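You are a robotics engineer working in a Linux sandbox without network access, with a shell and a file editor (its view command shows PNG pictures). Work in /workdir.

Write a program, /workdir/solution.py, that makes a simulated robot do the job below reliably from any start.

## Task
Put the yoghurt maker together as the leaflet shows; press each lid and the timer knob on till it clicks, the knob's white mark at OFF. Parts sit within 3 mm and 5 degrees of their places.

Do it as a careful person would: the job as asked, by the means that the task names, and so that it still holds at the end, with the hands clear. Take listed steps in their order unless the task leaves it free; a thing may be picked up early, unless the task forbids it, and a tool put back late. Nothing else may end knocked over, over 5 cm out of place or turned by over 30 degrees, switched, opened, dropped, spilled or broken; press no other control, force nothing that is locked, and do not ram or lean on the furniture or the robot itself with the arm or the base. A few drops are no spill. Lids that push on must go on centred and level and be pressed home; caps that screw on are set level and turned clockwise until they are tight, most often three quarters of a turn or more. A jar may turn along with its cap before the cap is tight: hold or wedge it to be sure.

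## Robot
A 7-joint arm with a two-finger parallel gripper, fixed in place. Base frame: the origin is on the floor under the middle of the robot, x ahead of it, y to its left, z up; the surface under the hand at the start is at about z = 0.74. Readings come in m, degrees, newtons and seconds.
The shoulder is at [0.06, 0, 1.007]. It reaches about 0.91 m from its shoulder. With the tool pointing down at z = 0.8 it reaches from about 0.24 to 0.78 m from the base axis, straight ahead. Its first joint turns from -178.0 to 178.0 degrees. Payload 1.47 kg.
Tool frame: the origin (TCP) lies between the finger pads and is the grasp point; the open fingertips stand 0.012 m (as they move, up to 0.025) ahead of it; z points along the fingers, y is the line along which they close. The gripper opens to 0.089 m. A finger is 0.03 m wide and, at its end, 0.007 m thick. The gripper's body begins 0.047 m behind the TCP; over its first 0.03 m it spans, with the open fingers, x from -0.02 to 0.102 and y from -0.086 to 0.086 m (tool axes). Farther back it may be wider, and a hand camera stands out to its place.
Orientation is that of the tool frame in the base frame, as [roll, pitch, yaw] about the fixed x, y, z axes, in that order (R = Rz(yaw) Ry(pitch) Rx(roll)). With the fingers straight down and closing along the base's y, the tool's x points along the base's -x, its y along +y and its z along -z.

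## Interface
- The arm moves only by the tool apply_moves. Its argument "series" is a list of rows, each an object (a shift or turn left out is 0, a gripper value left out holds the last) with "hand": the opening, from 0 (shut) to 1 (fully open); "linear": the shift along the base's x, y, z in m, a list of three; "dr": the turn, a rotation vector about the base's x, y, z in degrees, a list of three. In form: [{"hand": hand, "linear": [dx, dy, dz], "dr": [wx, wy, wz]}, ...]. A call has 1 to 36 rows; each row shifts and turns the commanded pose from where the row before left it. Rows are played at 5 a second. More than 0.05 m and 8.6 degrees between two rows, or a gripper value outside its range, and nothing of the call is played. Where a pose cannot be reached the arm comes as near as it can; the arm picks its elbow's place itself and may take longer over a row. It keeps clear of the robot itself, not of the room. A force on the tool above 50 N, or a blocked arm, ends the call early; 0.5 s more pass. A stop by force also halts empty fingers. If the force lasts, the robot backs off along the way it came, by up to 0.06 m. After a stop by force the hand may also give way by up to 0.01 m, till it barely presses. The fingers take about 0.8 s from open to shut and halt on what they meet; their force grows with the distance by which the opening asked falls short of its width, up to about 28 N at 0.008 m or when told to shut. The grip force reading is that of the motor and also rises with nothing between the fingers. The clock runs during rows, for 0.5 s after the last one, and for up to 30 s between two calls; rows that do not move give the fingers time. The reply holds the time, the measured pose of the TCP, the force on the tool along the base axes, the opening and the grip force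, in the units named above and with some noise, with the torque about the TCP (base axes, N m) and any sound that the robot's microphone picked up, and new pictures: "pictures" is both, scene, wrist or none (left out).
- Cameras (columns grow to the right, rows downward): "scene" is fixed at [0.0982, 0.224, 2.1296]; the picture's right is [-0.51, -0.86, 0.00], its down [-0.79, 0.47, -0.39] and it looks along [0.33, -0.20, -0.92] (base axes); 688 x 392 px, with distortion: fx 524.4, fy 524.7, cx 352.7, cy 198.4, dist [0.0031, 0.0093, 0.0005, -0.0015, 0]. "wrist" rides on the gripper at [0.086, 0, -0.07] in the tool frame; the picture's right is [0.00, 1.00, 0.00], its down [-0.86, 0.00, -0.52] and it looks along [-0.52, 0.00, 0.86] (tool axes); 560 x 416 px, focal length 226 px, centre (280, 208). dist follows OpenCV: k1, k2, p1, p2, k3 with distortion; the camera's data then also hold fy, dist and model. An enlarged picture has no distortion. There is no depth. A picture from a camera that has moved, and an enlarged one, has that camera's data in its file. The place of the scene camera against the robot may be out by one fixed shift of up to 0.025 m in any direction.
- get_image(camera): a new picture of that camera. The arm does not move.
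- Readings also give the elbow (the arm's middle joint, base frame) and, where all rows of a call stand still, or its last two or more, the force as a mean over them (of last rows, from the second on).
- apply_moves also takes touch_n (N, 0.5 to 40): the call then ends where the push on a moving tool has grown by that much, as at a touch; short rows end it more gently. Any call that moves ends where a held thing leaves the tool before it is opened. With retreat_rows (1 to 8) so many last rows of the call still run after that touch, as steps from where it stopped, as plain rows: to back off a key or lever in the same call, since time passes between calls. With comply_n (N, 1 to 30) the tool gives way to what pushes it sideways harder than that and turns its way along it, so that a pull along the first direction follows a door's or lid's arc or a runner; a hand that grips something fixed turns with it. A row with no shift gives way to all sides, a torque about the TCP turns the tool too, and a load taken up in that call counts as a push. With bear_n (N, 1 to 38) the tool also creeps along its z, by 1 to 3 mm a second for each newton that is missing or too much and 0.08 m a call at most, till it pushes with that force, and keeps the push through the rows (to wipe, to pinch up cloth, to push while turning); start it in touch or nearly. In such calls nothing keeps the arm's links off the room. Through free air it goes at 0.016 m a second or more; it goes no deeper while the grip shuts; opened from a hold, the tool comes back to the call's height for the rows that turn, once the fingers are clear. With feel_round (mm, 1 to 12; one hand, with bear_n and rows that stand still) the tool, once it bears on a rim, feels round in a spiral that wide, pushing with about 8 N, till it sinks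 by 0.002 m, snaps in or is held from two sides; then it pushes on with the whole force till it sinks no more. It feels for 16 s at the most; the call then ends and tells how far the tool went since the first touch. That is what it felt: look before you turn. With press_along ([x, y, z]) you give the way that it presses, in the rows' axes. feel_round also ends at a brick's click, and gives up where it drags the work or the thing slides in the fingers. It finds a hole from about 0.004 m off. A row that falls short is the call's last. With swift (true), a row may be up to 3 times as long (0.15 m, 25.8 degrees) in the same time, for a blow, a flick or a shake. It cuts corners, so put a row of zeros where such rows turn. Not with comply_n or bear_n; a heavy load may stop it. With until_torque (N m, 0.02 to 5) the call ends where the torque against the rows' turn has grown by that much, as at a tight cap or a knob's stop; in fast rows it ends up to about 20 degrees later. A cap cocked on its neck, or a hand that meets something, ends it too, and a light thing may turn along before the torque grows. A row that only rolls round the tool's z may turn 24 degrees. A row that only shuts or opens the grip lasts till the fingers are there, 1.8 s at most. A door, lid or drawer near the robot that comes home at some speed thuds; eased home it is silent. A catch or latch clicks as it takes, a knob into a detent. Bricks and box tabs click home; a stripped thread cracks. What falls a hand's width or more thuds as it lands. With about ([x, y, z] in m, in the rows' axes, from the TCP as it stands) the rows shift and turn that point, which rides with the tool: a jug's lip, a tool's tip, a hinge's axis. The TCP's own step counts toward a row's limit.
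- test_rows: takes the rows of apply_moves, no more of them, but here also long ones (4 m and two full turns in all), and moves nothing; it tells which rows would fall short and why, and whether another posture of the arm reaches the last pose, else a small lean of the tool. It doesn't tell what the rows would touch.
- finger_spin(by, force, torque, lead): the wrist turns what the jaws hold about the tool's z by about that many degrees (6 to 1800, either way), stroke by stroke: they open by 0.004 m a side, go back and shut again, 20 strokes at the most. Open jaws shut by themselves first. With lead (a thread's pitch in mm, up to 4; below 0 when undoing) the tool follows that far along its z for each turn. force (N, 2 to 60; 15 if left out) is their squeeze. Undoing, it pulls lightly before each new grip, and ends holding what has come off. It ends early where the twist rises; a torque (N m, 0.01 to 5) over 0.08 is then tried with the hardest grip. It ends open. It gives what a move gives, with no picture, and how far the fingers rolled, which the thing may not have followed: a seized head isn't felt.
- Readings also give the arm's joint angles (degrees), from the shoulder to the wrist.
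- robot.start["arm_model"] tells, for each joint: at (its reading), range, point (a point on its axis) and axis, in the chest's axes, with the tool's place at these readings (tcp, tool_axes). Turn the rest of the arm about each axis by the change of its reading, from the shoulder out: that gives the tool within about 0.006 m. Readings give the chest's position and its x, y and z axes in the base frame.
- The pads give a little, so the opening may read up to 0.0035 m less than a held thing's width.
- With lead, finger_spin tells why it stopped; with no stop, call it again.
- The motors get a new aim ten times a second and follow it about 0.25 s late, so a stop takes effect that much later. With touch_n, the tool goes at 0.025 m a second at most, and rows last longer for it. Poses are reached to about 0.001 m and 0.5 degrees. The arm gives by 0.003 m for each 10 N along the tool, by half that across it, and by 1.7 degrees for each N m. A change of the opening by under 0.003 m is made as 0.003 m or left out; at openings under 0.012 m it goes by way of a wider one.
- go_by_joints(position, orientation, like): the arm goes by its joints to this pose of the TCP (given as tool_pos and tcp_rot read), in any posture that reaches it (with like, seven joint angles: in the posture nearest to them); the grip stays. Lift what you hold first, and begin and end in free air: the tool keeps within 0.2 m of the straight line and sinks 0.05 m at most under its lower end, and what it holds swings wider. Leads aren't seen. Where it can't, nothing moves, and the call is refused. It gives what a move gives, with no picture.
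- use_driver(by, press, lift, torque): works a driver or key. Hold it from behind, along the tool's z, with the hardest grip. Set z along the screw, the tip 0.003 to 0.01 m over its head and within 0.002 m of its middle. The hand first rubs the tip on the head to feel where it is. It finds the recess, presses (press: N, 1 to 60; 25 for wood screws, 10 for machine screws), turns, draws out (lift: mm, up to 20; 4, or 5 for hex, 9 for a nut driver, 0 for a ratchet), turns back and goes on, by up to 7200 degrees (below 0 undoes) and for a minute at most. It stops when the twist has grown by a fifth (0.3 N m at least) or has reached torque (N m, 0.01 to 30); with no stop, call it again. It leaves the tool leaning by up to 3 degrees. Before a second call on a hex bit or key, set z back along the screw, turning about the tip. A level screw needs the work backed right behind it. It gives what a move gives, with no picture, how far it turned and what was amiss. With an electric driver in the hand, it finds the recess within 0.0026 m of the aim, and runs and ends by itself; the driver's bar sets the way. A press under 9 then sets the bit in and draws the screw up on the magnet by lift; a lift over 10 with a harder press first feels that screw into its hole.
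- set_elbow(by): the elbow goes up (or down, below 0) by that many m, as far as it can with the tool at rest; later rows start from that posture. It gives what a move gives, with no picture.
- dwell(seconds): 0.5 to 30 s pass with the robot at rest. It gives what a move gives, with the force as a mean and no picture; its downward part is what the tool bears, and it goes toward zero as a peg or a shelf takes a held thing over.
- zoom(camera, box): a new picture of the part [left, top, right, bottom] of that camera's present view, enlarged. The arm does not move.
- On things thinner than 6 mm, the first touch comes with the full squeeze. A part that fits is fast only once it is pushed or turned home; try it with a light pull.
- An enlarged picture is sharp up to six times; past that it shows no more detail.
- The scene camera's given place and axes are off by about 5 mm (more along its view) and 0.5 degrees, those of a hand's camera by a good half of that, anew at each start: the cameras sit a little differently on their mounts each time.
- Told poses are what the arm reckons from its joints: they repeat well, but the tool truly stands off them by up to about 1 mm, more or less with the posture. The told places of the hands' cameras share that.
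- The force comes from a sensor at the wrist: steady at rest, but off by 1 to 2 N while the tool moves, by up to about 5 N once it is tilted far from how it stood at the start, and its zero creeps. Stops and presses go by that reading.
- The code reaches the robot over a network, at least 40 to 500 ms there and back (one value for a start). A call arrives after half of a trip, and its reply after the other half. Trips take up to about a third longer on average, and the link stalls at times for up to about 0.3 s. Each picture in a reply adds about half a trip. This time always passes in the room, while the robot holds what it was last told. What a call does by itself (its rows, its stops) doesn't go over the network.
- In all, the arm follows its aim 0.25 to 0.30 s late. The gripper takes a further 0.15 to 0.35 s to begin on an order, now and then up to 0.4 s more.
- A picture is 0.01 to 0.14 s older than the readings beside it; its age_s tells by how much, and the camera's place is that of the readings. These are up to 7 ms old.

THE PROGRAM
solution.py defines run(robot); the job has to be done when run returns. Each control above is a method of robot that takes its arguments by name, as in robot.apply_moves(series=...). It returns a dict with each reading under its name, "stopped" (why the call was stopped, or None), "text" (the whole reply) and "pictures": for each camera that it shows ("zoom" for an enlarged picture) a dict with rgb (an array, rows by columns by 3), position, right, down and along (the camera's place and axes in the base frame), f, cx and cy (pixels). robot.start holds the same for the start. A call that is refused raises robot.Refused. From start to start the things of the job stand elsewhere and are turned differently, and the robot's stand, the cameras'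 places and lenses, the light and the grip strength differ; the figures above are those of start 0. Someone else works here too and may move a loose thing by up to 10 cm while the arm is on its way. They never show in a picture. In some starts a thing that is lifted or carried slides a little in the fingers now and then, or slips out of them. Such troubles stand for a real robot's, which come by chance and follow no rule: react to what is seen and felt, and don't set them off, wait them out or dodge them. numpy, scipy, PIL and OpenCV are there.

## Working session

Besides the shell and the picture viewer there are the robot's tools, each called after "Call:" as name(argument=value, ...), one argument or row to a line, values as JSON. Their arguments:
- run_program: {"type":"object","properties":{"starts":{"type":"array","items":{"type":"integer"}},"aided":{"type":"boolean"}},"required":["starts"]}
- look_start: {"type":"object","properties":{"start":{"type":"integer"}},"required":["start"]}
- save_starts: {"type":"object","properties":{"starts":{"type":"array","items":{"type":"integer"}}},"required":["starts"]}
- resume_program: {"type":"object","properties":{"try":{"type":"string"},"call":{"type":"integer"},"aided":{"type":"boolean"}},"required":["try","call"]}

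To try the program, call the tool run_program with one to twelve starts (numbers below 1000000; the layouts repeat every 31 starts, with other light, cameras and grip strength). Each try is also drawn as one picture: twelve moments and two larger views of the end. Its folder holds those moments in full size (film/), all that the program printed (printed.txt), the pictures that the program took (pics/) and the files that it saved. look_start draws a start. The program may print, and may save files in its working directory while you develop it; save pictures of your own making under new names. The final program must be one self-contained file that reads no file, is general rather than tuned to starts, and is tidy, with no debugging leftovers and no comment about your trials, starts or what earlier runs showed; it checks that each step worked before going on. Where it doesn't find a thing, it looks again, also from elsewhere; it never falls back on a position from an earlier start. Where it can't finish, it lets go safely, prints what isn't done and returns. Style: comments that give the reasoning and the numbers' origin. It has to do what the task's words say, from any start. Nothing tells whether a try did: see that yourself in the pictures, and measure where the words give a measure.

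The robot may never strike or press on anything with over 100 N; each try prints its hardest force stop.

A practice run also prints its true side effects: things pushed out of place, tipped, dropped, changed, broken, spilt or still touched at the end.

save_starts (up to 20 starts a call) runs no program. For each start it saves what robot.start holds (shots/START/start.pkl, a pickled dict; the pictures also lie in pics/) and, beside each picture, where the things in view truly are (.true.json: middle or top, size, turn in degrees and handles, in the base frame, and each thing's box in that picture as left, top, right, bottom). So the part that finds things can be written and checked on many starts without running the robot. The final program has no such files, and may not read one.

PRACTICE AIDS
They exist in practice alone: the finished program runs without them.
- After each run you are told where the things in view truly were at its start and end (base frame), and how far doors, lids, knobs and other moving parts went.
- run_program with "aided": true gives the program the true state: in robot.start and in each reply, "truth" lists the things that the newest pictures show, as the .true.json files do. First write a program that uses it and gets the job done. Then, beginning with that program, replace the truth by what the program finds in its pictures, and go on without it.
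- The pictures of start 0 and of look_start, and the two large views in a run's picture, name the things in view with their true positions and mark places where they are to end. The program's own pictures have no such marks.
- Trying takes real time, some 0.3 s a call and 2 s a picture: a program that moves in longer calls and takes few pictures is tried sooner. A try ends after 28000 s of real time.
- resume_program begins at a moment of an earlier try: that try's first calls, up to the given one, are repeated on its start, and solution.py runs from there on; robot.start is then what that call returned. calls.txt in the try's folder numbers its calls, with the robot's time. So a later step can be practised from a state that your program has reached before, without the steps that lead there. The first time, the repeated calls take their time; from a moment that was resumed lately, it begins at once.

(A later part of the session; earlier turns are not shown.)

View /workdir/runs/026_start20/film.png

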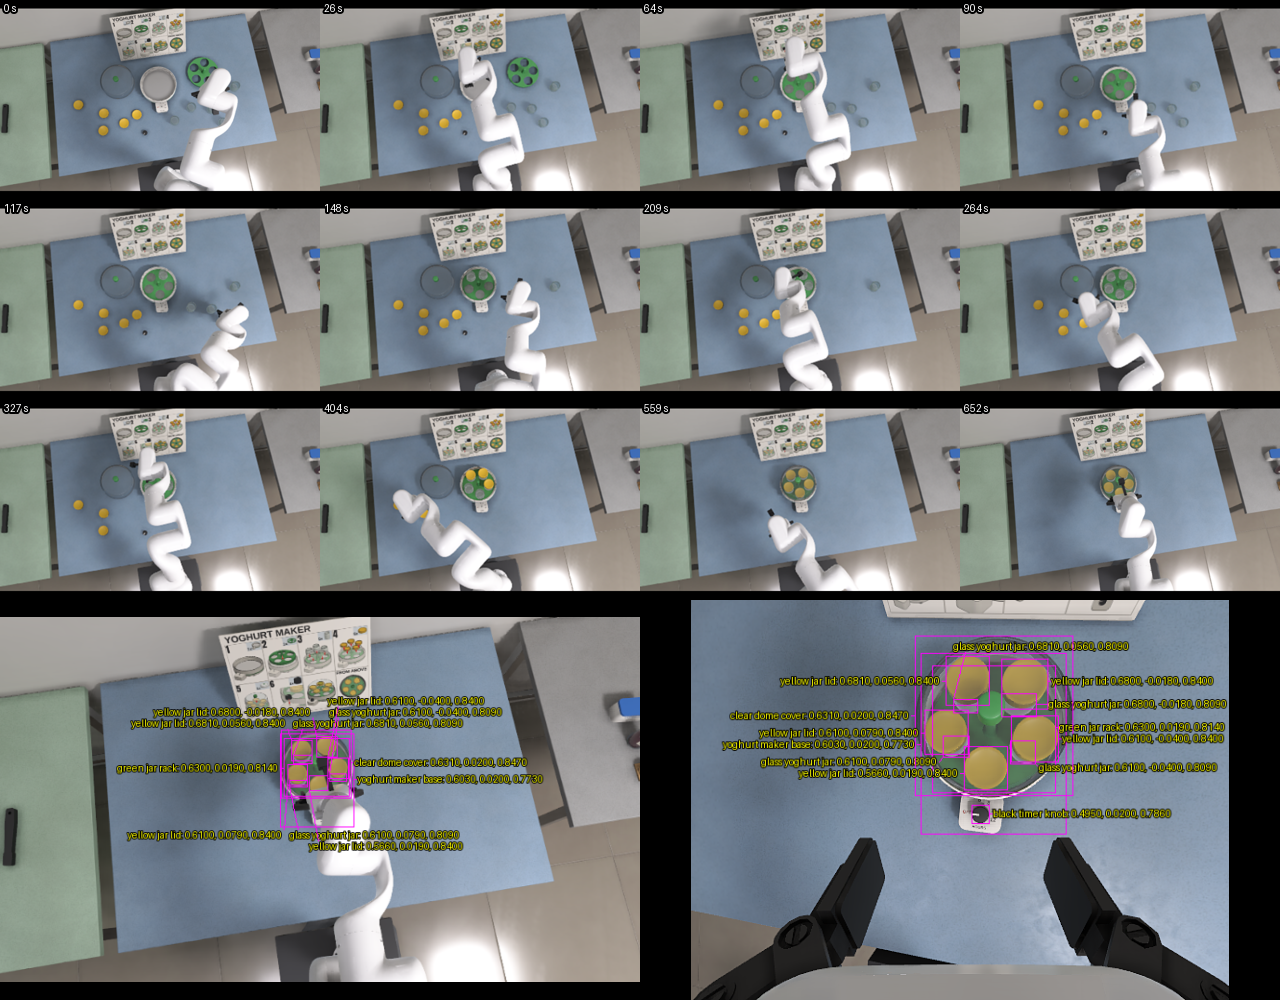

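```bash
cd /workdir && sed -n 1,620p solution.py
```

```text
"""Puts the yoghurt maker together in the leaflet's order.

The leaflet's steps: 1 base, 2 rack (one hole facing the timer), 3 five jars,
4 five lids, 5 dome, 6 timer knob (mark at OFF).

The hand camera does all the measuring. It is first calibrated on the base.
Parts are found by colour and then located by fitting their outlines, both on
the table and again in the fingers just before they are set in.

Lengths are in metres and angles in degrees. A pose is a 4 x 4 matrix; that of
a part has its origin in the middle of the part's foot and z up its axis.
"""
from contextlib import suppress
from dataclasses import dataclass
from functools import cache, cached_property

import cv2
import numpy as np
from scipy import ndimage
from scipy.spatial.transform import Rotation

MM = 0.001
UP = np.array([0.0, 0.0, 1.0])

# ------------------------------------------------------------------ the kit
# All sizes of the kit are measured on the parts, in calibrated close pictures.

TABLE_GUESS = 0.74      # the task's "about"; the calibration measures it

# The base's x axis points from the bowl's middle to the timer's spindle.
RIM_RADIUS, RIM_EDGE = 109.2 * MM, 64.6 * MM
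BOWL_FLOOR = 34 * MM
DOME_LEDGE = 58 * MM
DIAL_HEIGHT = 36 * MM
SPINDLE = np.array([135.15, 0, 48]) * MM    # its top
# Print on the dial: middle of the ink (x, y) and half its extent, in mm.
DIAL_WORDS = np.array([
    [134.8, -23.6, 2.5, 7.5],       # OFF
    [158.3, -0.1, 2.2, 12.0],       # HOURS
    [143.1, 21.9, 3.0, 5.0],        # 12
    [127.4, 22.0, 3.0, 5.0],        # 10
    [115.2, 11.4, 3.0, 2.0],        # 8
    [112.2, -4.15, 3.0, 2.0],       # 6
]) * MM
OFF_BEARING = -90.0     # of the word OFF, seen from the spindle, in the base's axes

# The rack's x axis points at one of its five holes.
RACK_RADIUS, RACK_TOP = 96.85 * MM, 21.2 * MM
HOLE_CIRCLE, HOLE_RADIUS = 63 * MM, 27.7 * MM
JARS = 5
LID_SEAT = 60 * MM      # a lid's foot over its jar's
KNOB_SEAT = 37.5 * MM


@dataclass(frozen=True)
class Kind:
    """One kind of loose part."""
    name: str
    count: int
    outline: tuple      # (radius, height) in mm of the round body that is fitted
    solid: tuple        # (radius, top) in mm of the cylinders that the hand must miss
    band: tuple         # (from, to): the heights in mm between which the pads may bear
    width: float        # across that band
    tips: float         # height of the fingertips over its foot in the usual grip
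    period: float       # the turn after which it looks the same; 5 stands for round

    @property
    def radius(self):
        return self.solid[0][0] * MM

    @property
    def height(self):
        return self.solid[-1][1] * MM

    @property
    def middle(self):
        """Of the body that is fitted, in the part's frame."""
        return UP * (RACK_TOP if not self.outline else (self.outline[0][1] + self.outline[-1][1]) / 2 * MM)

    @property
    def rolls(self):
        """The small parts can come to rest on their side or upside down."""
        return len(self.solid) == 1


RACK = Kind("rack", 1, (), ((97, 22), (9, 80)), (30, 78), 16 * MM, 48 * MM, 72)
JAR = Kind("jar", JARS, ((25.3, 0), (26.95, 3.4), (26.95, 54.3), (24, 70)),
           ((27, 70),), (16, 54), 54 * MM, 38 * MM, 5)
LID = Kind("lid", JARS, ((28.7, 0), (28.85, 13.2), (28.05, 14)),
           ((29.5, 14),), (1, 13), 59 * MM, 3.5 * MM, 5)
DOME = Kind("dome", 1, ((15.85, 72.3), (15.8, 94.9), (9, 98)),
            ((103.5, 62), (95, 75), (15.5, 98)), (76, 95), 31 * MM, 79 * MM, 5)
KNOB = Kind("knob", 1, ((14.4, 0), (13.55, 17.6), (13.05, 18.5)),
            ((14.2, 19),), (1, 17), 28 * MM, 4.5 * MM, 360)
KINDS = (RACK, JAR, LID, DOME, KNOB)

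# ------------------------------------------------------------------ the robot

SHOULDER = np.array([0.06, 0.0])
FULL_GAP = 88.8 * MM
# The hand camera's nominal place and its right, down and along axes (tool frame).
CAMERA_PLACE = np.array([0.0864, 0.0, -0.0695])
CAMERA_AXES = np.array([[0, 1, 0], [-0.856, 0, -0.517], [-0.517, 0, 0.856]])
CAMERA_AXES = CAMERA_AXES / np.linalg.norm(CAMERA_AXES, axis=1, keepdims=True)


class Trouble(Exception):
    """A step did not work; it may be tried again."""


SETBACKS = (Trouble, ValueError, cv2.error)     # a picture that shows too little can also break a fit


# ------------------------------------------------------------------ geometry

def wrap(angle, period=360.0):
    return (angle + period / 2) % period - period / 2


def turn(vector):
    return Rotation.from_rotvec(vector, degrees=True).as_matrix()


def turn_between(new, old):
    return Rotation.from_matrix(new[:3, :3] @ old[:3, :3].T).as_rotvec(degrees=True)


def make_pose(place, axes=None):
    pose = np.eye(4)
    pose[:3, 3] = place
    if axes is not None:
        pose[:3, :3] = axes
    return pose


def upright(place, yaw=0.0):
    return make_pose(place, turn(UP * yaw))


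def shifted(pose, shift):
    return make_pose(pose[:3, 3] + shift, pose[:3, :3])


def carry(pose, points):
    """Points given in a pose's own frame, in the frame around it."""
    return np.asarray(points) @ pose[:3, :3].T + pose[:3, 3]


def heading(vector):
    return np.degrees(np.arctan2(vector[1], vector[0]))


def yaw_of(pose):
    return heading(pose[:, 0])


def lean_of(pose):
    return np.degrees(np.arccos(np.clip(pose[2, 2], -1, 1)))


def apart(a, b):
    """Horizontal distance between two poses."""
    return np.linalg.norm(a[:2, 3] - b[:2, 3])


def bearing(place):
    """Direction of a place as seen from the shoulder."""
    return heading(place[:2] - SHOULDER)


def hand_axes(yaw, tilt=0.0):
    """Fingers down, the camera on the side `yaw`; they lean to that side by `tilt`."""
    return turn(UP * yaw) @ turn([0, -tilt, 0]) @ np.diag([1.0, -1.0, -1.0])


def aimed_at(point, axes, distance):
    """The tool's pose that shows a point in the clear upper part of the hand camera's picture."""
    return make_pose(point - axes @ (CAMERA_PLACE + distance * (CAMERA_AXES[2] - 0.25 * CAMERA_AXES[1])), axes)


def circle(count):
    angles = np.arange(count) * 2 * np.pi / count
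    return np.stack([np.cos(angles), np.sin(angles), np.zeros(count)], 1)


def hull_of(kind, pose):
    """Points round the edges of a part's cylinders."""
    return carry(pose, np.concatenate([circle(24) * radius + UP * z
                                       for radius, top in kind.solid for z in (0, top)]) * MM)


def settled(kind, pose, table):
    """The pose in which a part comes to rest on the table: upright, on its side or upside down."""
    axis, middle = pose[:3, 2], carry(pose, kind.middle)
    rest = axis * ([1, 1, 0] if abs(axis[2]) < 0.7 else UP)
    axes = Rotation.align_vectors(rest, axis)[0].as_matrix() @ pose[:3, :3]
    pose = make_pose(middle - axes @ kind.middle, axes)
    return shifted(pose, UP * (table - hull_of(kind, pose)[:, 2].min()))


def on_table(kind, pose, table):
    return np.abs(hull_of(kind, pose) - hull_of(kind, settled(kind, pose, table))).max() < MM


def least_squares(residuals, start, spread, scale, rounds=5):
    """Gauss-Newton with Cauchy weights of that scale and a prior of that spread."""
    start, spread = np.asarray(start, float), np.asarray(spread, float)
    x, unit = start.copy(), np.eye(len(start))
    for _ in range(rounds):
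        r = residuals(x)
        slope = np.stack([residuals(x + e * spread * 1e-3) - r for e in unit], 1) * 1e3
        weight = 1 / (scale ** 2 + r ** 2)
        x -= spread * np.linalg.solve(slope.T @ (slope * weight[:, None]) + unit,
                                      slope.T @ (weight * r) + (x - start) / spread)
    return x


# ------------------------------------------------------------------ the hand's shape

def fingertip(gap):
    """How far the fingertips stand ahead of the TCP.

    They swing on 55 mm links; the curve agrees with touches on the table at
    four openings (12.6 mm when open, 25 mm when nearly shut).
    """
    sideways = (35.5 * MM - (FULL_GAP - gap) / 2) / (55 * MM)
    return -29.6 * MM + 55 * MM * np.sqrt(1 - sideways ** 2)


def finger_boxes(gap):
    """Boxes (low corner, high corner) round both fingers and their links."""
    tip, half = fingertip(gap) / MM, gap / 2 / MM
    left = [((-15, half, tip - 17), (15, half + 7, tip)),
            ((-15, half, tip - 36), (15, half + 14, tip - 17)),
            ((-19, half, tip - 50), (19, half + 23, tip - 36)),
            ((-20, half / 2, -100), (20, half + 42, tip - 50))]
    return np.array(left + [np.array(box) * [1, -1, 1] for box in left]) * MM


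# Camera, gripper body and wrist, generously; the task gives the camera's side.
BODY_BOXES = np.array([((20, -50, -125), (102, 50, -47)),
                       ((-40, -55, -160), (40, 55, -72)),
                       ((-48, -48, -300), (48, 48, -160))]) * MM


def box_points(box, spacing):
    """A lattice over a box's faces."""
    lines = [np.linspace(a, b, int(abs(b - a) / spacing) + 2) for a, b in zip(*box)]
    points = np.stack(np.meshgrid(*lines), -1).reshape(-1, 3)
    return points[((points == box[0]) | (points == box[1])).any(1)]


# ------------------------------------------------------------------ pictures

class Picture:
    """A picture of the hand camera, with the camera's corrected place."""

    def __init__(self, data, mount, gap, table_colour=None):
        self.rgb = data["rgb"].astype(np.float32)
        self.size = np.array(self.rgb.shape[1::-1])
        self.focal, self.centre = data["f"], np.array([data["cx"], data["cy"]])
        told = Rotation.from_matrix([data["right"], data["down"], data["along"]]).as_matrix()
        axes = told.T @ CAMERA_AXES
        self.tool = make_pose(data["position"] - axes @ CAMERA_PLACE, axes)
        self.gap = gap
        self.remount(mount)

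        # Ratios of colours don't change with shade, and against the blue table
        # they don't change with the colour cast either. White lies at warm
        # +0.145 and tint 0, the glass at tint +0.02 to +0.07, the green parts at
        # tint +0.6, the lids at warm +0.8.
        self.smooth = cv2.GaussianBlur(self.rgb, (0, 0), 1.0)
        red, green, blue = np.moveaxis(np.log(self.smooth + 4), -1, 0)
        colour = np.stack([(red - blue) / 2, green - (red + blue) / 2])
        self.light = (red + green + blue) / 3
        self.table_colour = self._table_colour(colour) if table_colour is None else table_colour
        self.warm, self.tint = colour - self.table_colour[:, None, None]

    def _table_colour(self, colour):
        """The table is the bluest thing that fills much of a wide view."""
        lit = colour[:, self.light > np.median(self.light) - 0.5]
        return np.median(lit[:, lit[0] < np.percentile(lit[0], 10) + 0.05], axis=1)

    def remount(self, mount):
        """`mount`: the camera's shift and turn off its nominal place (tool axes)."""
        self.eye = carry(self.tool, CAMERA_PLACE + mount[:3])
        self.axes = CAMERA_AXES @ (self.tool[:3, :3] @ turn(mount[3:])).T

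    def project(self, points):
        seen = (points - self.eye) @ self.axes.T
        return self.centre + self.focal * seen[..., :2] / np.maximum(seen[..., 2:], 1e-3)

    def pixel_size(self, point):
        return (point - self.eye) @ self.axes[2] / self.focal

    def sample(self, image, pixels, outside=0.0):
        at = (pixels - 0.5).astype(np.float32)      # pixel centres lie at +0.5
        flat = at.reshape(len(at), -1, 2)
        values = cv2.remap(image.astype(np.float32), flat[..., 0], flat[..., 1],
                           cv2.INTER_LINEAR, borderValue=outside)
        return values.reshape(at.shape[:-1])

    @cached_property
    def clear(self):
        """Where the view is not blocked by the hand itself."""
        mask = np.ones(self.rgb.shape[:2], np.uint8)
        for box in finger_boxes(self.gap):
            corners = self.project(carry(self.tool, box_points(box, 1.0)))
            cv2.fillConvexPoly(mask, cv2.convexHull(np.int32(corners.clip(-1e4, 1e4))), 0)
        # The camera's own bracket cuts the view off from 35 degrees below its axis on.
        mask[max(0, int(self.centre[1] + 0.7 * self.focal)):] = 0
        mask[:2], mask[-2:], mask[:, :2], mask[:, -2:] = 0, 0, 0, 0
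        return mask

    def hide(self, kind, pose):
        """Takes a part in the foreground out of the clear view."""
        points = np.concatenate([circle(48) * (kind.radius + MM) + UP * z
                                 for z in (0, kind.solid[0][1] * MM)])
        pixels = self.project(carry(pose, points)).clip(-1e4, 1e4)
        cv2.fillConvexPoly(self.clear, cv2.convexHull(np.int32(pixels)), 0)

    @cached_property
    def masks(self):
        """Which pixels have the colour of the table and of each part."""
        plain = np.abs(self.tint) < 0.12
        blue = plain & (self.warm < 0.08) & (self.clear > 0)
        light = self.light - np.median(self.light[blue] if blue.any() else self.light)
        dark = light < -0.7
        green = (self.tint > 0.3) & (self.warm < 0.4)
        return {"table": blue & ~dark,
                "white": plain & (self.warm > 0.09) & (light > -0.5),
                "rack": green, "dome": green,
                "lid": (self.warm > 0.45) & (self.tint > 0.15),
                "knob": (plain & (self.warm > 0.05)) * (-light / 0.5).clip(0, 1),
                "jar": np.where(plain & ~dark, self.tint / 0.04, 0).clip(-1, 1)}

    def evidence(self, name):
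        """+1 where a pixel looks like this part, -1 where not, 0 where it can't tell.

        Glass in front of the rack has a tint of 0.1 to 0.2, the bare rack 0.3 or more.
        """
        if name == "jar":
            image = np.minimum((self.tint - 0.02) / 0.015, (0.27 - self.tint) / 0.05)
            image[self.smooth.max(-1) > 235] = 0        # the lamps' glints
        elif name == "lid":
            image = (self.warm - 0.28) / 0.08           # through glass a lid is half as warm
        elif name == "dome":
            image = (self.tint - 0.42) / 0.06           # the handle has 0.55, the rack under the dome 0.35
        else:
            image = 2.0 * self.masks[name] - 1
        return np.float32(image.clip(-1, 1) * self.clear)

    def contrast(self, name):
        """An image that is higher on this part than beside it.

        It is linear in the pixel values where it can be, so that an edge lies
        halfway down the step, and scaled so that a plain edge is a step of 1.
        """
        red, green, blue = np.moveaxis(self.smooth, -1, 0)
        if name == "jar":       # greener than the table, less green than the rack
            return np.minimum(self.tint / 0.02, (0.45 - self.tint) / 0.1)
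        if name == "lid":
            return ((red + green) / 2 - blue) / 40
        if name == "knob":
            return -(red + green + blue) / 100
        if name == "base":
            return (red - blue * np.exp(2 * self.table_colour[0])) / 20
        return (green - (red + blue) / 2) / 20


# ------------------------------------------------------------------ finding parts

CELL = 3 * MM
GRID = np.stack(np.meshgrid(np.arange(0.15, 1.05, CELL), np.arange(-0.8, 0.8, CELL),
                            indexing="ij"), -1)     # all that the arm can reach


class TopView:
    """Several pictures laid over each other as seen from straight above."""

    def __init__(self, pictures, table):
        self.pictures, self.table = pictures, table

    def layer(self, name, height):
        """A colour's share of each cell at that height, and where any picture sees."""
        points = np.dstack([GRID, np.full(GRID.shape[:2], self.table + height)])
        total, seen = np.zeros((2,) + GRID.shape[:2], np.float32)
        for picture in self.pictures:
            pixels = picture.project(points)
            # Steep views smear tall things least, so they count most.
            rays = points - picture.eye
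            weight = (rays[..., 2] ** 2 / (rays ** 2).sum(-1)) ** 3
            weight *= picture.sample(cv2.erode(picture.clear, np.ones((15, 15))), pixels)
            total += weight * picture.sample(picture.masks[name], pixels)
            seen += weight
        return total / np.maximum(seen, 1e-6), (seen > 1e-3).astype(np.float32)

    @staticmethod
    def mean(layer, inner, outer):
        """A layer's mean over a ring round each cell; 0 where under half is seen."""
        reach = int(outer / CELL) + 1
        distance = np.hypot(*np.mgrid[-reach:reach + 1, -reach:reach + 1]) * CELL
        ring = ((distance >= inner) & (distance <= outer)).astype(np.float32)
        total, seen = (cv2.filter2D(image, -1, ring / ring.sum(), borderType=cv2.BORDER_CONSTANT)
                       for image in layer)
        return np.where(seen > 0.5, total / np.maximum(seen, 0.5), 0)

    @cached_property
    def margin(self):
        """How far each cell lies inside the table's edge."""
        blue = ndimage.binary_opening(self.layer("table", 0.0)[0] > 0.5, iterations=3)
        labels, count = ndimage.label(blue)
        top = np.zeros(blue.shape, np.uint8)
        if count:
            cells = np.argwhere(labels == 1 + np.bincount(labels[blue] - 1).argmax())
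            cv2.fillConvexPoly(top, cv2.convexHull(np.int32(cells[:, ::-1])), 1)
        return ndimage.distance_transform_edt(np.pad(top, 1))[1:-1, 1:-1] * CELL

    def peaks(self, score, least, spacing, count):
        places = []
        score = cv2.GaussianBlur(score.astype(np.float32), (0, 0), 1.0)
        while len(places) < count and score.max() > least:
            near = np.linalg.norm(GRID - GRID.reshape(-1, 2)[score.argmax()], axis=-1) < spacing
            top = near & (score > 0.9 * score.max())
            places.append(np.append(GRID[top].mean(0), self.table))
            score[near] = 0
        return places

    def find_base(self, old=None):
        """A white ring with table round it; the timer sticks out on one side.

        Jars hide much of the ring, so a filled base is only sought near its old place.
        """
        white = self.layer("white", RIM_EDGE)
        table = self.layer("table", RIM_EDGE)
        score = (self.mean(white, 0.095, 0.108) * self.mean(table, 0.114, 0.13)
                 * (1 - self.mean(table, 0, 0.095)))
        if old is not None:
            score *= np.linalg.norm(GRID - old[:2, 3], axis=-1) < 0.12
        for place in self.peaks(score, 0.15, 0.2, 1):
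            white, table = self.layer("white", DIAL_HEIGHT), self.layer("table", DIAL_HEIGHT)
            # Only the timer has table on both its sides; the leaflet is wider.
            pod, free = self.mean(white, 0, 0.026), self.mean(table, 0, 0.012)
            yaws = np.arange(0.0, 360, 1)
            probes = np.array([[0.138, 0, 0], [0.145, 0.052, 0], [0.145, -0.052, 0]])
            cells = np.stack([carry(upright(place, yaw), probes)[:, :2] for yaw in yaws])
            cells = ((cells - GRID[0, 0]) / CELL).T
            fit = [ndimage.map_coordinates(image, cells[:, k], order=1)
                   for k, image in enumerate((pod, free, free))]
            fit = fit[0] * (fit[1] + fit[2])
            if fit.max() > 0.5:
                return upright(place, heading(circle(360)[fit > 0.9 * fit.max()].sum(0)))
        return None

    def find(self, kind, count, base, least):
        """Rough poses of the parts of one kind that are loose on the table.

        Each is a patch of its colour and size. Table must show round it, which
        rules out the leaflet's drawings and whatever lies on other tables.
        `least` is the share of the patch that must have the colour.
        """
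        # (height of the patch, its radius, the ring of table round it), in mm
        height, radius, inner, outer = np.array(
            {"rack": (21, 95, 103, 120), "jar": (35, 24, 42, 56), "lid": (12, 27, 36, 48),
             "dome": (88, 14, 28, 50), "knob": (12, 12, 22, 36)}[kind.name]) * MM
        own = self.layer(kind.name, height)
        score = self.mean(own, 0, radius) - self.mean(own, inner, outer).clip(0)
        score *= self.mean(self.layer("table", height), inner, outer) > 1.6 * least
        score *= self.margin > 25 * MM
        score *= np.linalg.norm(GRID - base[:2, 3], axis=-1) > RIM_RADIUS + radius / 2
        places = self.peaks(score, least, 1.7 * radius, count)
        return [upright(p, self._rack_yaw(own[0], p) if kind is RACK else 0) for p in places]

    @staticmethod
    def _rack_yaw(green, place):
        """The holes are the five dips in the green along their circle."""
        cells = (place[:2] + HOLE_CIRCLE * circle(120)[:, :2] - GRID[0, 0]) / CELL
        wave = np.fft.fft(-ndimage.map_coordinates(green, cells.T, order=1))[JARS]
        return -np.degrees(np.angle(wave)) / JARS

    def find_leaflet(self, base):
        """The two ends of the leaflet's foot: the long straight edge of white near the base."""
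        white, _ = self.layer("white", 0.0)
        local = carry(np.linalg.inv(base), np.dstack([GRID, GRID[..., 0]]))
        distance = np.linalg.norm(local[..., :2], axis=-1)
        behind = (white > 0.5) & (distance > 0.14) & (distance < 0.32) & (local[..., 0] < 0)
        labels, count = ndimage.label(ndimage.binary_opening(
            ndimage.binary_closing(behind, iterations=2), iterations=2))
        if not count:
            return None
        points = GRID[labels == 1 + np.bincount(labels[labels > 0] - 1).argmax()]
        hull = cv2.approxPolyDP(cv2.convexHull(np.float32(points)), 0.01, True)[:, 0]
        edges = [np.array(e) for e in zip(hull, np.roll(hull, 1, 0)) if np.linalg.norm(e[0] - e[1]) > 0.15]
        return min(edges, key=lambda e: np.linalg.norm(e.mean(0) - base[:2, 3]), default=None)


# ------------------------------------------------------------------ fitting outlines

def silhouette(picture, pose, profile, count=160):
    """Points (in the part's frame) along a round body's outline, and its normals in the picture."""
    points = np.concatenate([circle(96) * r + UP * z for r, z in profile]) * MM
    pixels = picture.project(carry(pose, points))
    hull = cv2.convexHull(np.float32(pixels), returnPoints=False).ravel()
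    points, pixels = points[np.append(hull, hull[0])], pixels[np.append(hull, hull[0])]
    sides = np.diff(pixels, axis=0)
    lengths = np.linalg.norm(sides, axis=1)
    marks = np.append(0, np.cumsum(lengths))
    along = (np.arange(count) + 0.5) * marks[-1] / count
    side = np.searchsorted(marks, along) - 1
    share = ((along - marks[side]) / lengths[side])[:, None]
    normals = sides[side][:, ::-1] * [1, -1] / lengths[side, None]
    normals *= np.sign(((pixels[side] - pixels.mean(0)) * normals).sum(1))[:, None]
    return points[side] * (1 - share) + points[side + 1] * share, normals


def brink(picture, pose, middle, radius, count):
    """The stretch of a circular edge whose wall is hidden, so that the top ends sharply.

    A negative radius stands for a hole.
    """
    outward = circle(count)
    points = middle + radius * outward
    world = carry(pose, points)
    pixels = picture.project(world)
    along = picture.project(carry(pose, points + np.cross(UP, outward) * 1e-4)) - pixels
    normals = along[:, ::-1] * [1, -1] / np.linalg.norm(along, axis=1, keepdims=True)
    ahead = picture.project(carry(pose, points + outward * 1e-4)) - pixels
    normals *= np.sign((ahead * normals).sum(1))[:, None]
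    hidden = ((picture.eye - world) * (outward @ pose[:3, :3].T)).sum(1) < 0
    return points[hidden], normals[hidden]


def hole_middles(rack):
    return carry(rack, HOLE_CIRCLE * circle(JARS))


def outline(picture, kind, pose):
    """The edges of a part (None: the base) that this picture can show."""
    if kind is None:
        pieces = [brink(picture, pose, UP * RIM_EDGE, RIM_RADIUS, 160)]
    elif kind is RACK:
        pieces = [brink(picture, pose, UP * RACK_TOP, RACK_RADIUS, 120)]
        pieces += [brink(picture, pose, middle + UP * RACK_TOP, -HOLE_RADIUS, 48)
                   for middle in hole_middles(np.eye(4))]
    else:
        pieces = [silhouette(picture, pose, kind.outline)]
    points, normals = (np.concatenate(column) for column in zip(*pieces))
    pixels = picture.project(carry(pose, points))
    free = np.ones(len(points), bool)
    for step in (-4, 4):
        free &= picture.sample(picture.clear, pixels + step * normals) > 0.99
    return points[free], normals[free]


def drop_across(picture, image, pixels, normals):
    """How far the image falls over 3 px outward."""
    return (picture.sample(image, pixels - 1.5 * normals, np.nan)
            - picture.sample(image, pixels + 1.5 * normals, np.nan))


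def best_shift(picture, image, pixels, normals, reach):
    """The shift of a whole outline that lays most of it on edges, faint or strong."""
    best = np.zeros(2)
    for span in (reach, reach / 8):
        steps = np.linspace(-span, span, 25)
        shifts = best + np.stack(np.meshgrid(steps, steps), -1).reshape(-1, 2)
        blurred = cv2.GaussianBlur(image, (0, 0), max(0.5, span / 16))
        drop = drop_across(picture, blurred, pixels + shifts[:, None], normals * max(1, span / 16))
        best = shifts[np.tanh(2 * np.nan_to_num(drop)).sum(1).argmax()]
    return best


def trace(picture, image, pixels, normals, span):
    """The steepest fall along each normal: where it is, and whether it is a real edge."""
    steps = np.arange(-span, span + 0.25, 0.5)
    across = normals[:, None]
    drop = np.nan_to_num(drop_across(picture, image, pixels[:, None] + across * steps[:, None], across))
    drop = ndimage.gaussian_filter1d(drop, 1.0, axis=1, mode="nearest")
    peak, rows = drop.argmax(1), np.arange(len(drop))
    inner = peak.clip(1, len(steps) - 2)
    before, top, after = (drop[rows, inner + k] for k in (-1, 0, 1))
    nudge = ((after - before) / (2 * (2 * top - before - after) + 1e-9)).clip(-1, 1)
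    return pixels + normals * (steps[inner] + 0.5 * nudge)[:, None], (top > 0.25) & (peak == inner)


class Edges:
    """The edges that a picture shows near a part's outline; `reach` lets the whole outline shift first."""

    def __init__(self, picture, kind, pose, span, reach):
        points, normals = outline(picture, kind, pose)
        pixels, real = picture.project(carry(pose, points)), np.zeros(len(points), bool)
        if len(points) >= 20:
            image = picture.contrast(kind.name if kind else "base")
            if reach:
                size = picture.pixel_size(carry(pose, points).mean(0))
                pixels += best_shift(picture, image, pixels, normals, reach / size)
            pixels, real = trace(picture, image, pixels, normals, span)
        self.picture, self.sought = picture, len(points)
        self.points, self.normals, self.pixels = points[real], normals[real], pixels[real]

    def misses(self, pose):
        return ((self.picture.project(carry(pose, self.points)) - self.pixels) * self.normals).sum(1)


def support_of(edges, pose):
    """The share of the outline that lies within 1.5 px of an edge."""
    return sum(np.sum(np.abs(e.misses(pose)) < 1.5) for e in edges) / max(20, sum(e.sought for e in edges))


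def fit_outline(pictures, kind, guess, spread, axes=None, reach=8 * MM):
    """Moves a part's model onto its edges in the pictures; returns its pose and its support.

    `spread`: how far it may shift (m) along, and turn about, each of `axes`.
    """
    axes = np.eye(3) if axes is None else axes
    pivot = carry(guess, UP * (kind.tips if kind else 0))

    def moved(x):
        swing = turn(axes @ x[3:])
        return make_pose(pivot + axes @ x[:3] + swing @ (guess[:3, 3] - pivot), swing @ guess[:3, :3])
```

Call:
run_program(
  starts=[22,23,24,25,26,27],
)

```text
start 22: the program ran to its end; ended at 703 s after 472 calls; force stops 0; side effects: none; picture: runs/027_start22/film.png
truly, at the start (base frame, m): yoghurt maker base middle [0.619, 0.006, 0.773], turned -99.0 degrees; green jar rack middle [0.688, -0.279, 0.78], turned -7.0 degrees; glass yoghurt jar middle [0.45, -0.411, 0.775], turned -90.0 degrees; glass yoghurt jar middle [0.468, -0.27, 0.775], turned 47.0 degrees; glass yoghurt jar middle [0.392, -0.18, 0.775], turned -164.0 degrees; glass yoghurt jar middle [0.597, -0.442, 0.775], turned -84.0 degrees; glass yoghurt jar middle [0.705, -0.482, 0.775], turned -69.0 degrees; clear dome cover middle [0.677, 0.262, 0.789], turned -87.0 degrees; yellow jar lid middle [0.382, 0.09, 0.747], turned 122.0 degrees; yellow jar lid middle [0.483, 0.244, 0.747], turned -171.0 degrees; yellow jar lid middle [0.356, 0.268, 0.747], turned 63.0 degrees; yellow jar lid middle [0.464, 0.387, 0.747], turned 144.0 degrees; yellow jar lid middle [0.667, 0.441, 0.747], turned -107.0 degrees; black timer knob middle [0.405, -0.012, 0.749], turned 63.0 degrees
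truly, at the end (base frame, m): yoghurt maker base middle [0.619, 0.006, 0.773], turned -99.0 degrees; green jar rack middle [0.647, 0.002, 0.814], turned 45.0 degrees; glass yoghurt jar middle [0.618, -0.054, 0.809], turned 5.0 degrees; glass yoghurt jar middle [0.702, 0.031, 0.809], turned 118.0 degrees; glass yoghurt jar middle [0.691, -0.042, 0.809], turned -178.0 degrees; glass yoghurt jar middle [0.636, 0.065, 0.809], turned -113.0 degrees; glass yoghurt jar middle [0.585, 0.012, 0.809], turned -35.0 degrees; clear dome cover middle [0.647, 0.002, 0.847], turned -112.0 degrees; yellow jar lid middle [0.691, -0.042, 0.84], turned 103.0 degrees; yellow jar lid middle [0.618, -0.054, 0.84], turned 149.0 degrees; yellow jar lid middle [0.702, 0.031, 0.84], turned 54.0 degrees; yellow jar lid middle [0.636, 0.065, 0.84], turned 105.0 degrees; yellow jar lid middle [0.585, 0.012, 0.84], turned -106.0 degrees; black timer knob middle [0.513, 0.024, 0.786], turned -99.0 degrees
The yoghurt maker is put together.

start 23: the program ran to its end; ended at 848 s after 547 calls; force stops 0; side effects: none; picture: runs/027_start23/film.png
truly, at the start (base frame, m): yoghurt maker base middle [0.66, 0.031, 0.773], turned -89.0 degrees; green jar rack middle [0.633, -0.209, 0.78], turned 89.0 degrees; glass yoghurt jar middle [0.519, -0.376, 0.775], turned 121.0 degrees; glass yoghurt jar middle [0.378, -0.129, 0.775], turned 85.0 degrees; glass yoghurt jar middle [0.466, -0.194, 0.775], turned 174.0 degrees; glass yoghurt jar middle [0.415, -0.355, 0.775], turned 158.0 degrees; glass yoghurt jar middle [0.739, -0.454, 0.775], turned 179.0 degrees; clear dome cover middle [0.696, 0.281, 0.789], turned -91.0 degrees; yellow jar lid middle [0.375, 0.111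, 0.747], turned 164.0 degrees; yellow jar lid middle [0.468, 0.171, 0.747], turned 169.0 degrees; yellow jar lid middle [0.458, 0.357, 0.747], turned -62.0 degrees; yellow jar lid middle [0.532, 0.467, 0.747], turned 149.0 degrees; yellow jar lid middle [0.798, 0.448, 0.747], turned 135.0 degrees; black timer knob middle [0.468, -0.024, 0.749], turned 126.0 degrees
truly, at the end (base frame, m): yoghurt maker base middle [0.66, 0.031, 0.773], turned -89.0 degrees; green jar rack middle [0.687, 0.031, 0.814], turned 128.0 degrees; glass yoghurt jar middle [0.665, 0.091, 0.809], turned 102.0 degrees; glass yoghurt jar middle [0.739, -0.004, 0.809], turned 71.0 degrees; glass yoghurt jar middle [0.736, 0.07, 0.809], turned -110.0 degrees; glass yoghurt jar middle [0.669, -0.03, 0.809], turned -96.0 degrees; glass yoghurt jar middle [0.624, 0.029, 0.809], turned -150.0 degrees; clear dome cover middle [0.688, 0.032, 0.847], turned -109.0 degrees; yellow jar lid middle [0.739, -0.004, 0.84], turned 146.0 degrees; yellow jar lid middle [0.736, 0.07, 0.84], turned -145.0 degrees; yellow jar lid middle [0.669, -0.03, 0.84], turned -115.0 degrees; yellow jar lid middle [0.665, 0.091, 0.84], turned 121.0 degrees; yellow jar lid middle [0.624, 0.029, 0.84], turned 21.0 degrees; black timer knob middle [0.553, 0.028, 0.786], turned -89.0 degrees; leaflet middle [0.929, 0.02, 0.873], turned -90.0 degrees
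Looking again: the base was not found.
The yoghurt maker is put together.

start 24: the program ran to its end; ended at 824 s after 501 calls; force stops 0; side effects: none; picture: runs/027_start24/film.png
truly, at the start (base frame, m): yoghurt maker base middle [0.614, 0.022, 0.773], turned -89.0 degrees; green jar rack middle [0.654, -0.252, 0.78], turned -75.0 degrees; glass yoghurt jar middle [0.48, -0.212, 0.775], turned -95.0 degrees; glass yoghurt jar middle [0.356, -0.183, 0.775], turned 11.0 degrees; glass yoghurt jar middle [0.56, -0.508, 0.775], turned -74.0 degrees; glass yoghurt jar middle [0.369, -0.315, 0.775], turned -149.0 degrees; glass yoghurt jar middle [0.692, -0.495, 0.775], turned 67.0 degrees; clear dome cover middle [0.69, 0.264, 0.789], turned -90.0 degrees; yellow jar lid middle [0.408, 0.119, 0.747], turned 30.0 degrees; yellow jar lid middle [0.496, 0.223, 0.747], turned -5.0 degrees; yellow jar lid middle [0.396, 0.377, 0.747], turned 166.0 degrees; yellow jar lid middle [0.512, 0.344, 0.747], turned -153.0 degrees; yellow jar lid middle [0.714, 0.436, 0.747], turned -27.0 degrees; black timer knob middle [0.362, 0.003, 0.749], turned -70.0 degrees
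truly, at the end (base frame, m): yoghurt maker base middle [0.614, 0.022, 0.773], turned -89.0 degrees; green jar rack middle [0.642, 0.023, 0.814], turned -17.0 degrees; glass yoghurt jar middle [0.623, -0.037, 0.809], turned -9.0 degrees; glass yoghurt jar middle [0.692, -0.014, 0.809], turned 8.0 degrees; glass yoghurt jar middle [0.621, 0.082, 0.809], turned -85.0 degrees; glass yoghurt jar middle [0.692, 0.061, 0.809], turned -54.0 degrees; clear dome cover middle [0.642, 0.022, 0.847], turned -110.0 degrees; yellow jar lid middle [0.692, -0.014, 0.84], turned 11.0 degrees; yellow jar lid middle [0.692, 0.061, 0.84], turned -119.0 degrees; yellow jar lid middle [0.623, -0.037, 0.84], turned 107.0 degrees; yellow jar lid middle [0.621, 0.082, 0.84], turned 117.0 degrees; yellow jar lid middle [0.578, 0.023, 0.84], turned -37.0 degrees; black timer knob middle [0.506, 0.021, 0.786], turned -89.0 degrees
The yoghurt maker is put together.

start 25: the program ran to its end; ended at 657 s after 450 calls; force stops 0; side effects: none; picture: runs/027_start25/film.png
truly, at the start (base frame, m): yoghurt maker base middle [0.603, 0.02, 0.773], turned -90.0 degrees; green jar rack middle [0.688, -0.249, 0.78], turned 8.0 degrees; glass yoghurt jar middle [0.401, -0.004, 0.775], turned 119.0 degrees; glass yoghurt jar middle [0.554, -0.459, 0.775], turned 115.0 degrees; glass yoghurt jar middle [0.519, -0.338, 0.775], turned -35.0 degrees; glass yoghurt jar middle [0.447, -0.166, 0.775], turned 168.0 degrees; glass yoghurt jar middle [0.668, -0.44, 0.775], turned -176.0 degrees; clear dome cover middle [0.69, 0.264, 0.789], turned -90.0 degrees; yellow jar lid middle [0.402, 0.144, 0.747], turned 82.0 degrees; yellow jar lid middle [0.523, 0.218, 0.747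], turned -154.0 degrees; yellow jar lid middle [0.457, 0.368, 0.747], turned -158.0 degrees; yellow jar lid middle [0.571, 0.425, 0.747], turned -85.0 degrees; yellow jar lid middle [0.696, 0.434, 0.747], turned -96.0 degrees; black timer knob middle [0.524, -0.204, 0.749], turned -120.0 degrees
truly, at the end (base frame, m): yoghurt maker base middle [0.602, 0.02, 0.773], turned -90.0 degrees; green jar rack middle [0.629, 0.019, 0.814], turned 54.0 degrees; glass yoghurt jar middle [0.68, -0.017, 0.809], turned 84.0 degrees; glass yoghurt jar middle [0.61, 0.08, 0.809], turned 98.0 degrees; glass yoghurt jar middle [0.61, -0.04, 0.809], turned 60.0 degrees; glass yoghurt jar middle [0.681, 0.057, 0.809], turned -123.0 degrees; glass yoghurt jar middle [0.566, 0.019, 0.809], turned -140.0 degrees; clear dome cover middle [0.63, 0.02, 0.847], turned -125.0 degrees; yellow jar lid middle [0.68, -0.017, 0.84], turned 57.0 degrees; yellow jar lid middle [0.681, 0.057, 0.84], turned -20.0 degrees; yellow jar lid middle [0.61, -0.04, 0.84], turned 152.0 degrees; yellow jar lid middle [0.61, 0.08, 0.84], turned -112.0 degrees; yellow jar lid middle [0.566, 0.019, 0.84], turned -117.0 degrees; black timer knob middle [0.495, 0.021, 0.786], turned -91.0 degrees
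The yoghurt maker is put together.

start 26: the program ran to its end; ended at 694 s after 471 calls; force stops 0; side effects: none; picture: runs/027_start26/film.png
truly, at the start (base frame, m): yoghurt maker base middle [0.624, 0.026, 0.773], turned -90.0 degrees; green jar rack middle [0.683, -0.222, 0.78], turned -77.0 degrees; glass yoghurt jar middle [0.516, -0.24, 0.775], turned -103.0 degrees; glass yoghurt jar middle [0.405, -0.333, 0.775], turned 20.0 degrees; glass yoghurt jar middle [0.426, -0.146, 0.775], turned -141.0 degrees; glass yoghurt jar middle [0.507, -0.44, 0.775], turned 174.0 degrees; glass yoghurt jar middle [0.624, -0.389, 0.775], turned -169.0 degrees; clear dome cover middle [0.704, 0.265, 0.789], turned -91.0 degrees; yellow jar lid middle [0.394, 0.192, 0.747], turned 168.0 degrees; yellow jar lid middle [0.501, 0.218, 0.747], turned -114.0 degrees; yellow jar lid middle [0.305, 0.341, 0.747], turned 146.0 degrees; yellow jar lid middle [0.45, 0.462, 0.747], turned -78.0 degrees; yellow jar lid middle [0.702, 0.462, 0.747], turned -3.0 degrees; black timer knob middle [0.449, -0.059, 0.749], turned -122.0 degrees
truly, at the end (base frame, m): yoghurt maker base middle [0.624, 0.026, 0.773], turned -90.0 degrees; green jar rack middle [0.652, 0.026, 0.814], turned -90.0 degrees; glass yoghurt jar middle [0.631, -0.034, 0.809], turned -18.0 degrees; glass yoghurt jar middle [0.702, 0.062, 0.809], turned 111.0 degrees; glass yoghurt jar middle [0.702, -0.011, 0.809], turned -156.0 degrees; glass yoghurt jar middle [0.632, 0.086, 0.809], turned 159.0 degrees; glass yoghurt jar middle [0.588, 0.025, 0.809], turned -133.0 degrees; clear dome cover middle [0.651, 0.026, 0.847], turned -110.0 degrees; yellow jar lid middle [0.702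, -0.011, 0.84], turned 139.0 degrees; yellow jar lid middle [0.631, -0.034, 0.84], turned 171.0 degrees; yellow jar lid middle [0.702, 0.062, 0.84], turned 47.0 degrees; yellow jar lid middle [0.632, 0.086, 0.84], turned -108.0 degrees; yellow jar lid middle [0.588, 0.025, 0.84], turned -52.0 degrees; black timer knob middle [0.516, 0.025, 0.786], turned -90.0 degrees
The yoghurt maker is put together.

start 27: the program ran to its end; ended at 721 s after 472 calls; force stops 0; side effects: none; picture: runs/027_start27/film.png
truly, at the start (base frame, m): yoghurt maker base middle [0.603, 0.02, 0.773], turned -90.0 degrees; green jar rack middle [0.613, -0.225, 0.78], turned -73.0 degrees; glass yoghurt jar middle [0.408, -0.015, 0.775], turned 61.0 degrees; glass yoghurt jar middle [0.421, -0.191, 0.775], turned -158.0 degrees; glass yoghurt jar middle [0.39, -0.309, 0.775], turned 51.0 degrees; glass yoghurt jar middle [0.605, -0.421, 0.775], turned -150.0 degrees; glass yoghurt jar middle [0.696, -0.476, 0.775], turned 24.0 degrees; clear dome cover middle [0.699, 0.258, 0.789], turned -90.0 degrees; yellow jar lid middle [0.442, 0.176, 0.747], turned -90.0 degrees; yellow jar lid middle [0.536, 0.228, 0.747], turned 94.0 degrees; yellow jar lid middle [0.414, 0.35, 0.747], turned -166.0 degrees; yellow jar lid middle [0.526, 0.446, 0.747], turned 43.0 degrees; yellow jar lid middle [0.713, 0.435, 0.747], turned -122.0 degrees; black timer knob middle [0.387, 0.112, 0.749], turned -137.0 degrees
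truly, at the end (base frame, m): yoghurt maker base middle [0.603, 0.02, 0.773], turned -90.0 degrees; green jar rack middle [0.631, 0.02, 0.814], turned -18.0 degrees; glass yoghurt jar middle [0.682, -0.018, 0.809], turned 26.0 degrees; glass yoghurt jar middle [0.682, 0.056, 0.809], turned -83.0 degrees; glass yoghurt jar middle [0.61, -0.04, 0.809], turned 152.0 degrees; glass yoghurt jar middle [0.61, 0.08, 0.809], turned -169.0 degrees; glass yoghurt jar middle [0.567, 0.019, 0.809], turned 66.0 degrees; clear dome cover middle [0.63, 0.021, 0.847], turned -110.0 degrees; yellow jar lid middle [0.682, -0.018, 0.84], turned -115.0 degrees; yellow jar lid middle [0.61, -0.04, 0.84], turned -92.0 degrees; yellow jar lid middle [0.682, 0.056, 0.84], turned 103.0 degrees; yellow jar lid middle [0.61, 0.08, 0.84], turned 14.0 degrees; yellow jar lid middle [0.567, 0.019, 0.84], turned -137.0 degrees; black timer knob middle [0.495, 0.02, 0.786], turned -91.0 degrees
The yoghurt maker is put together.
```

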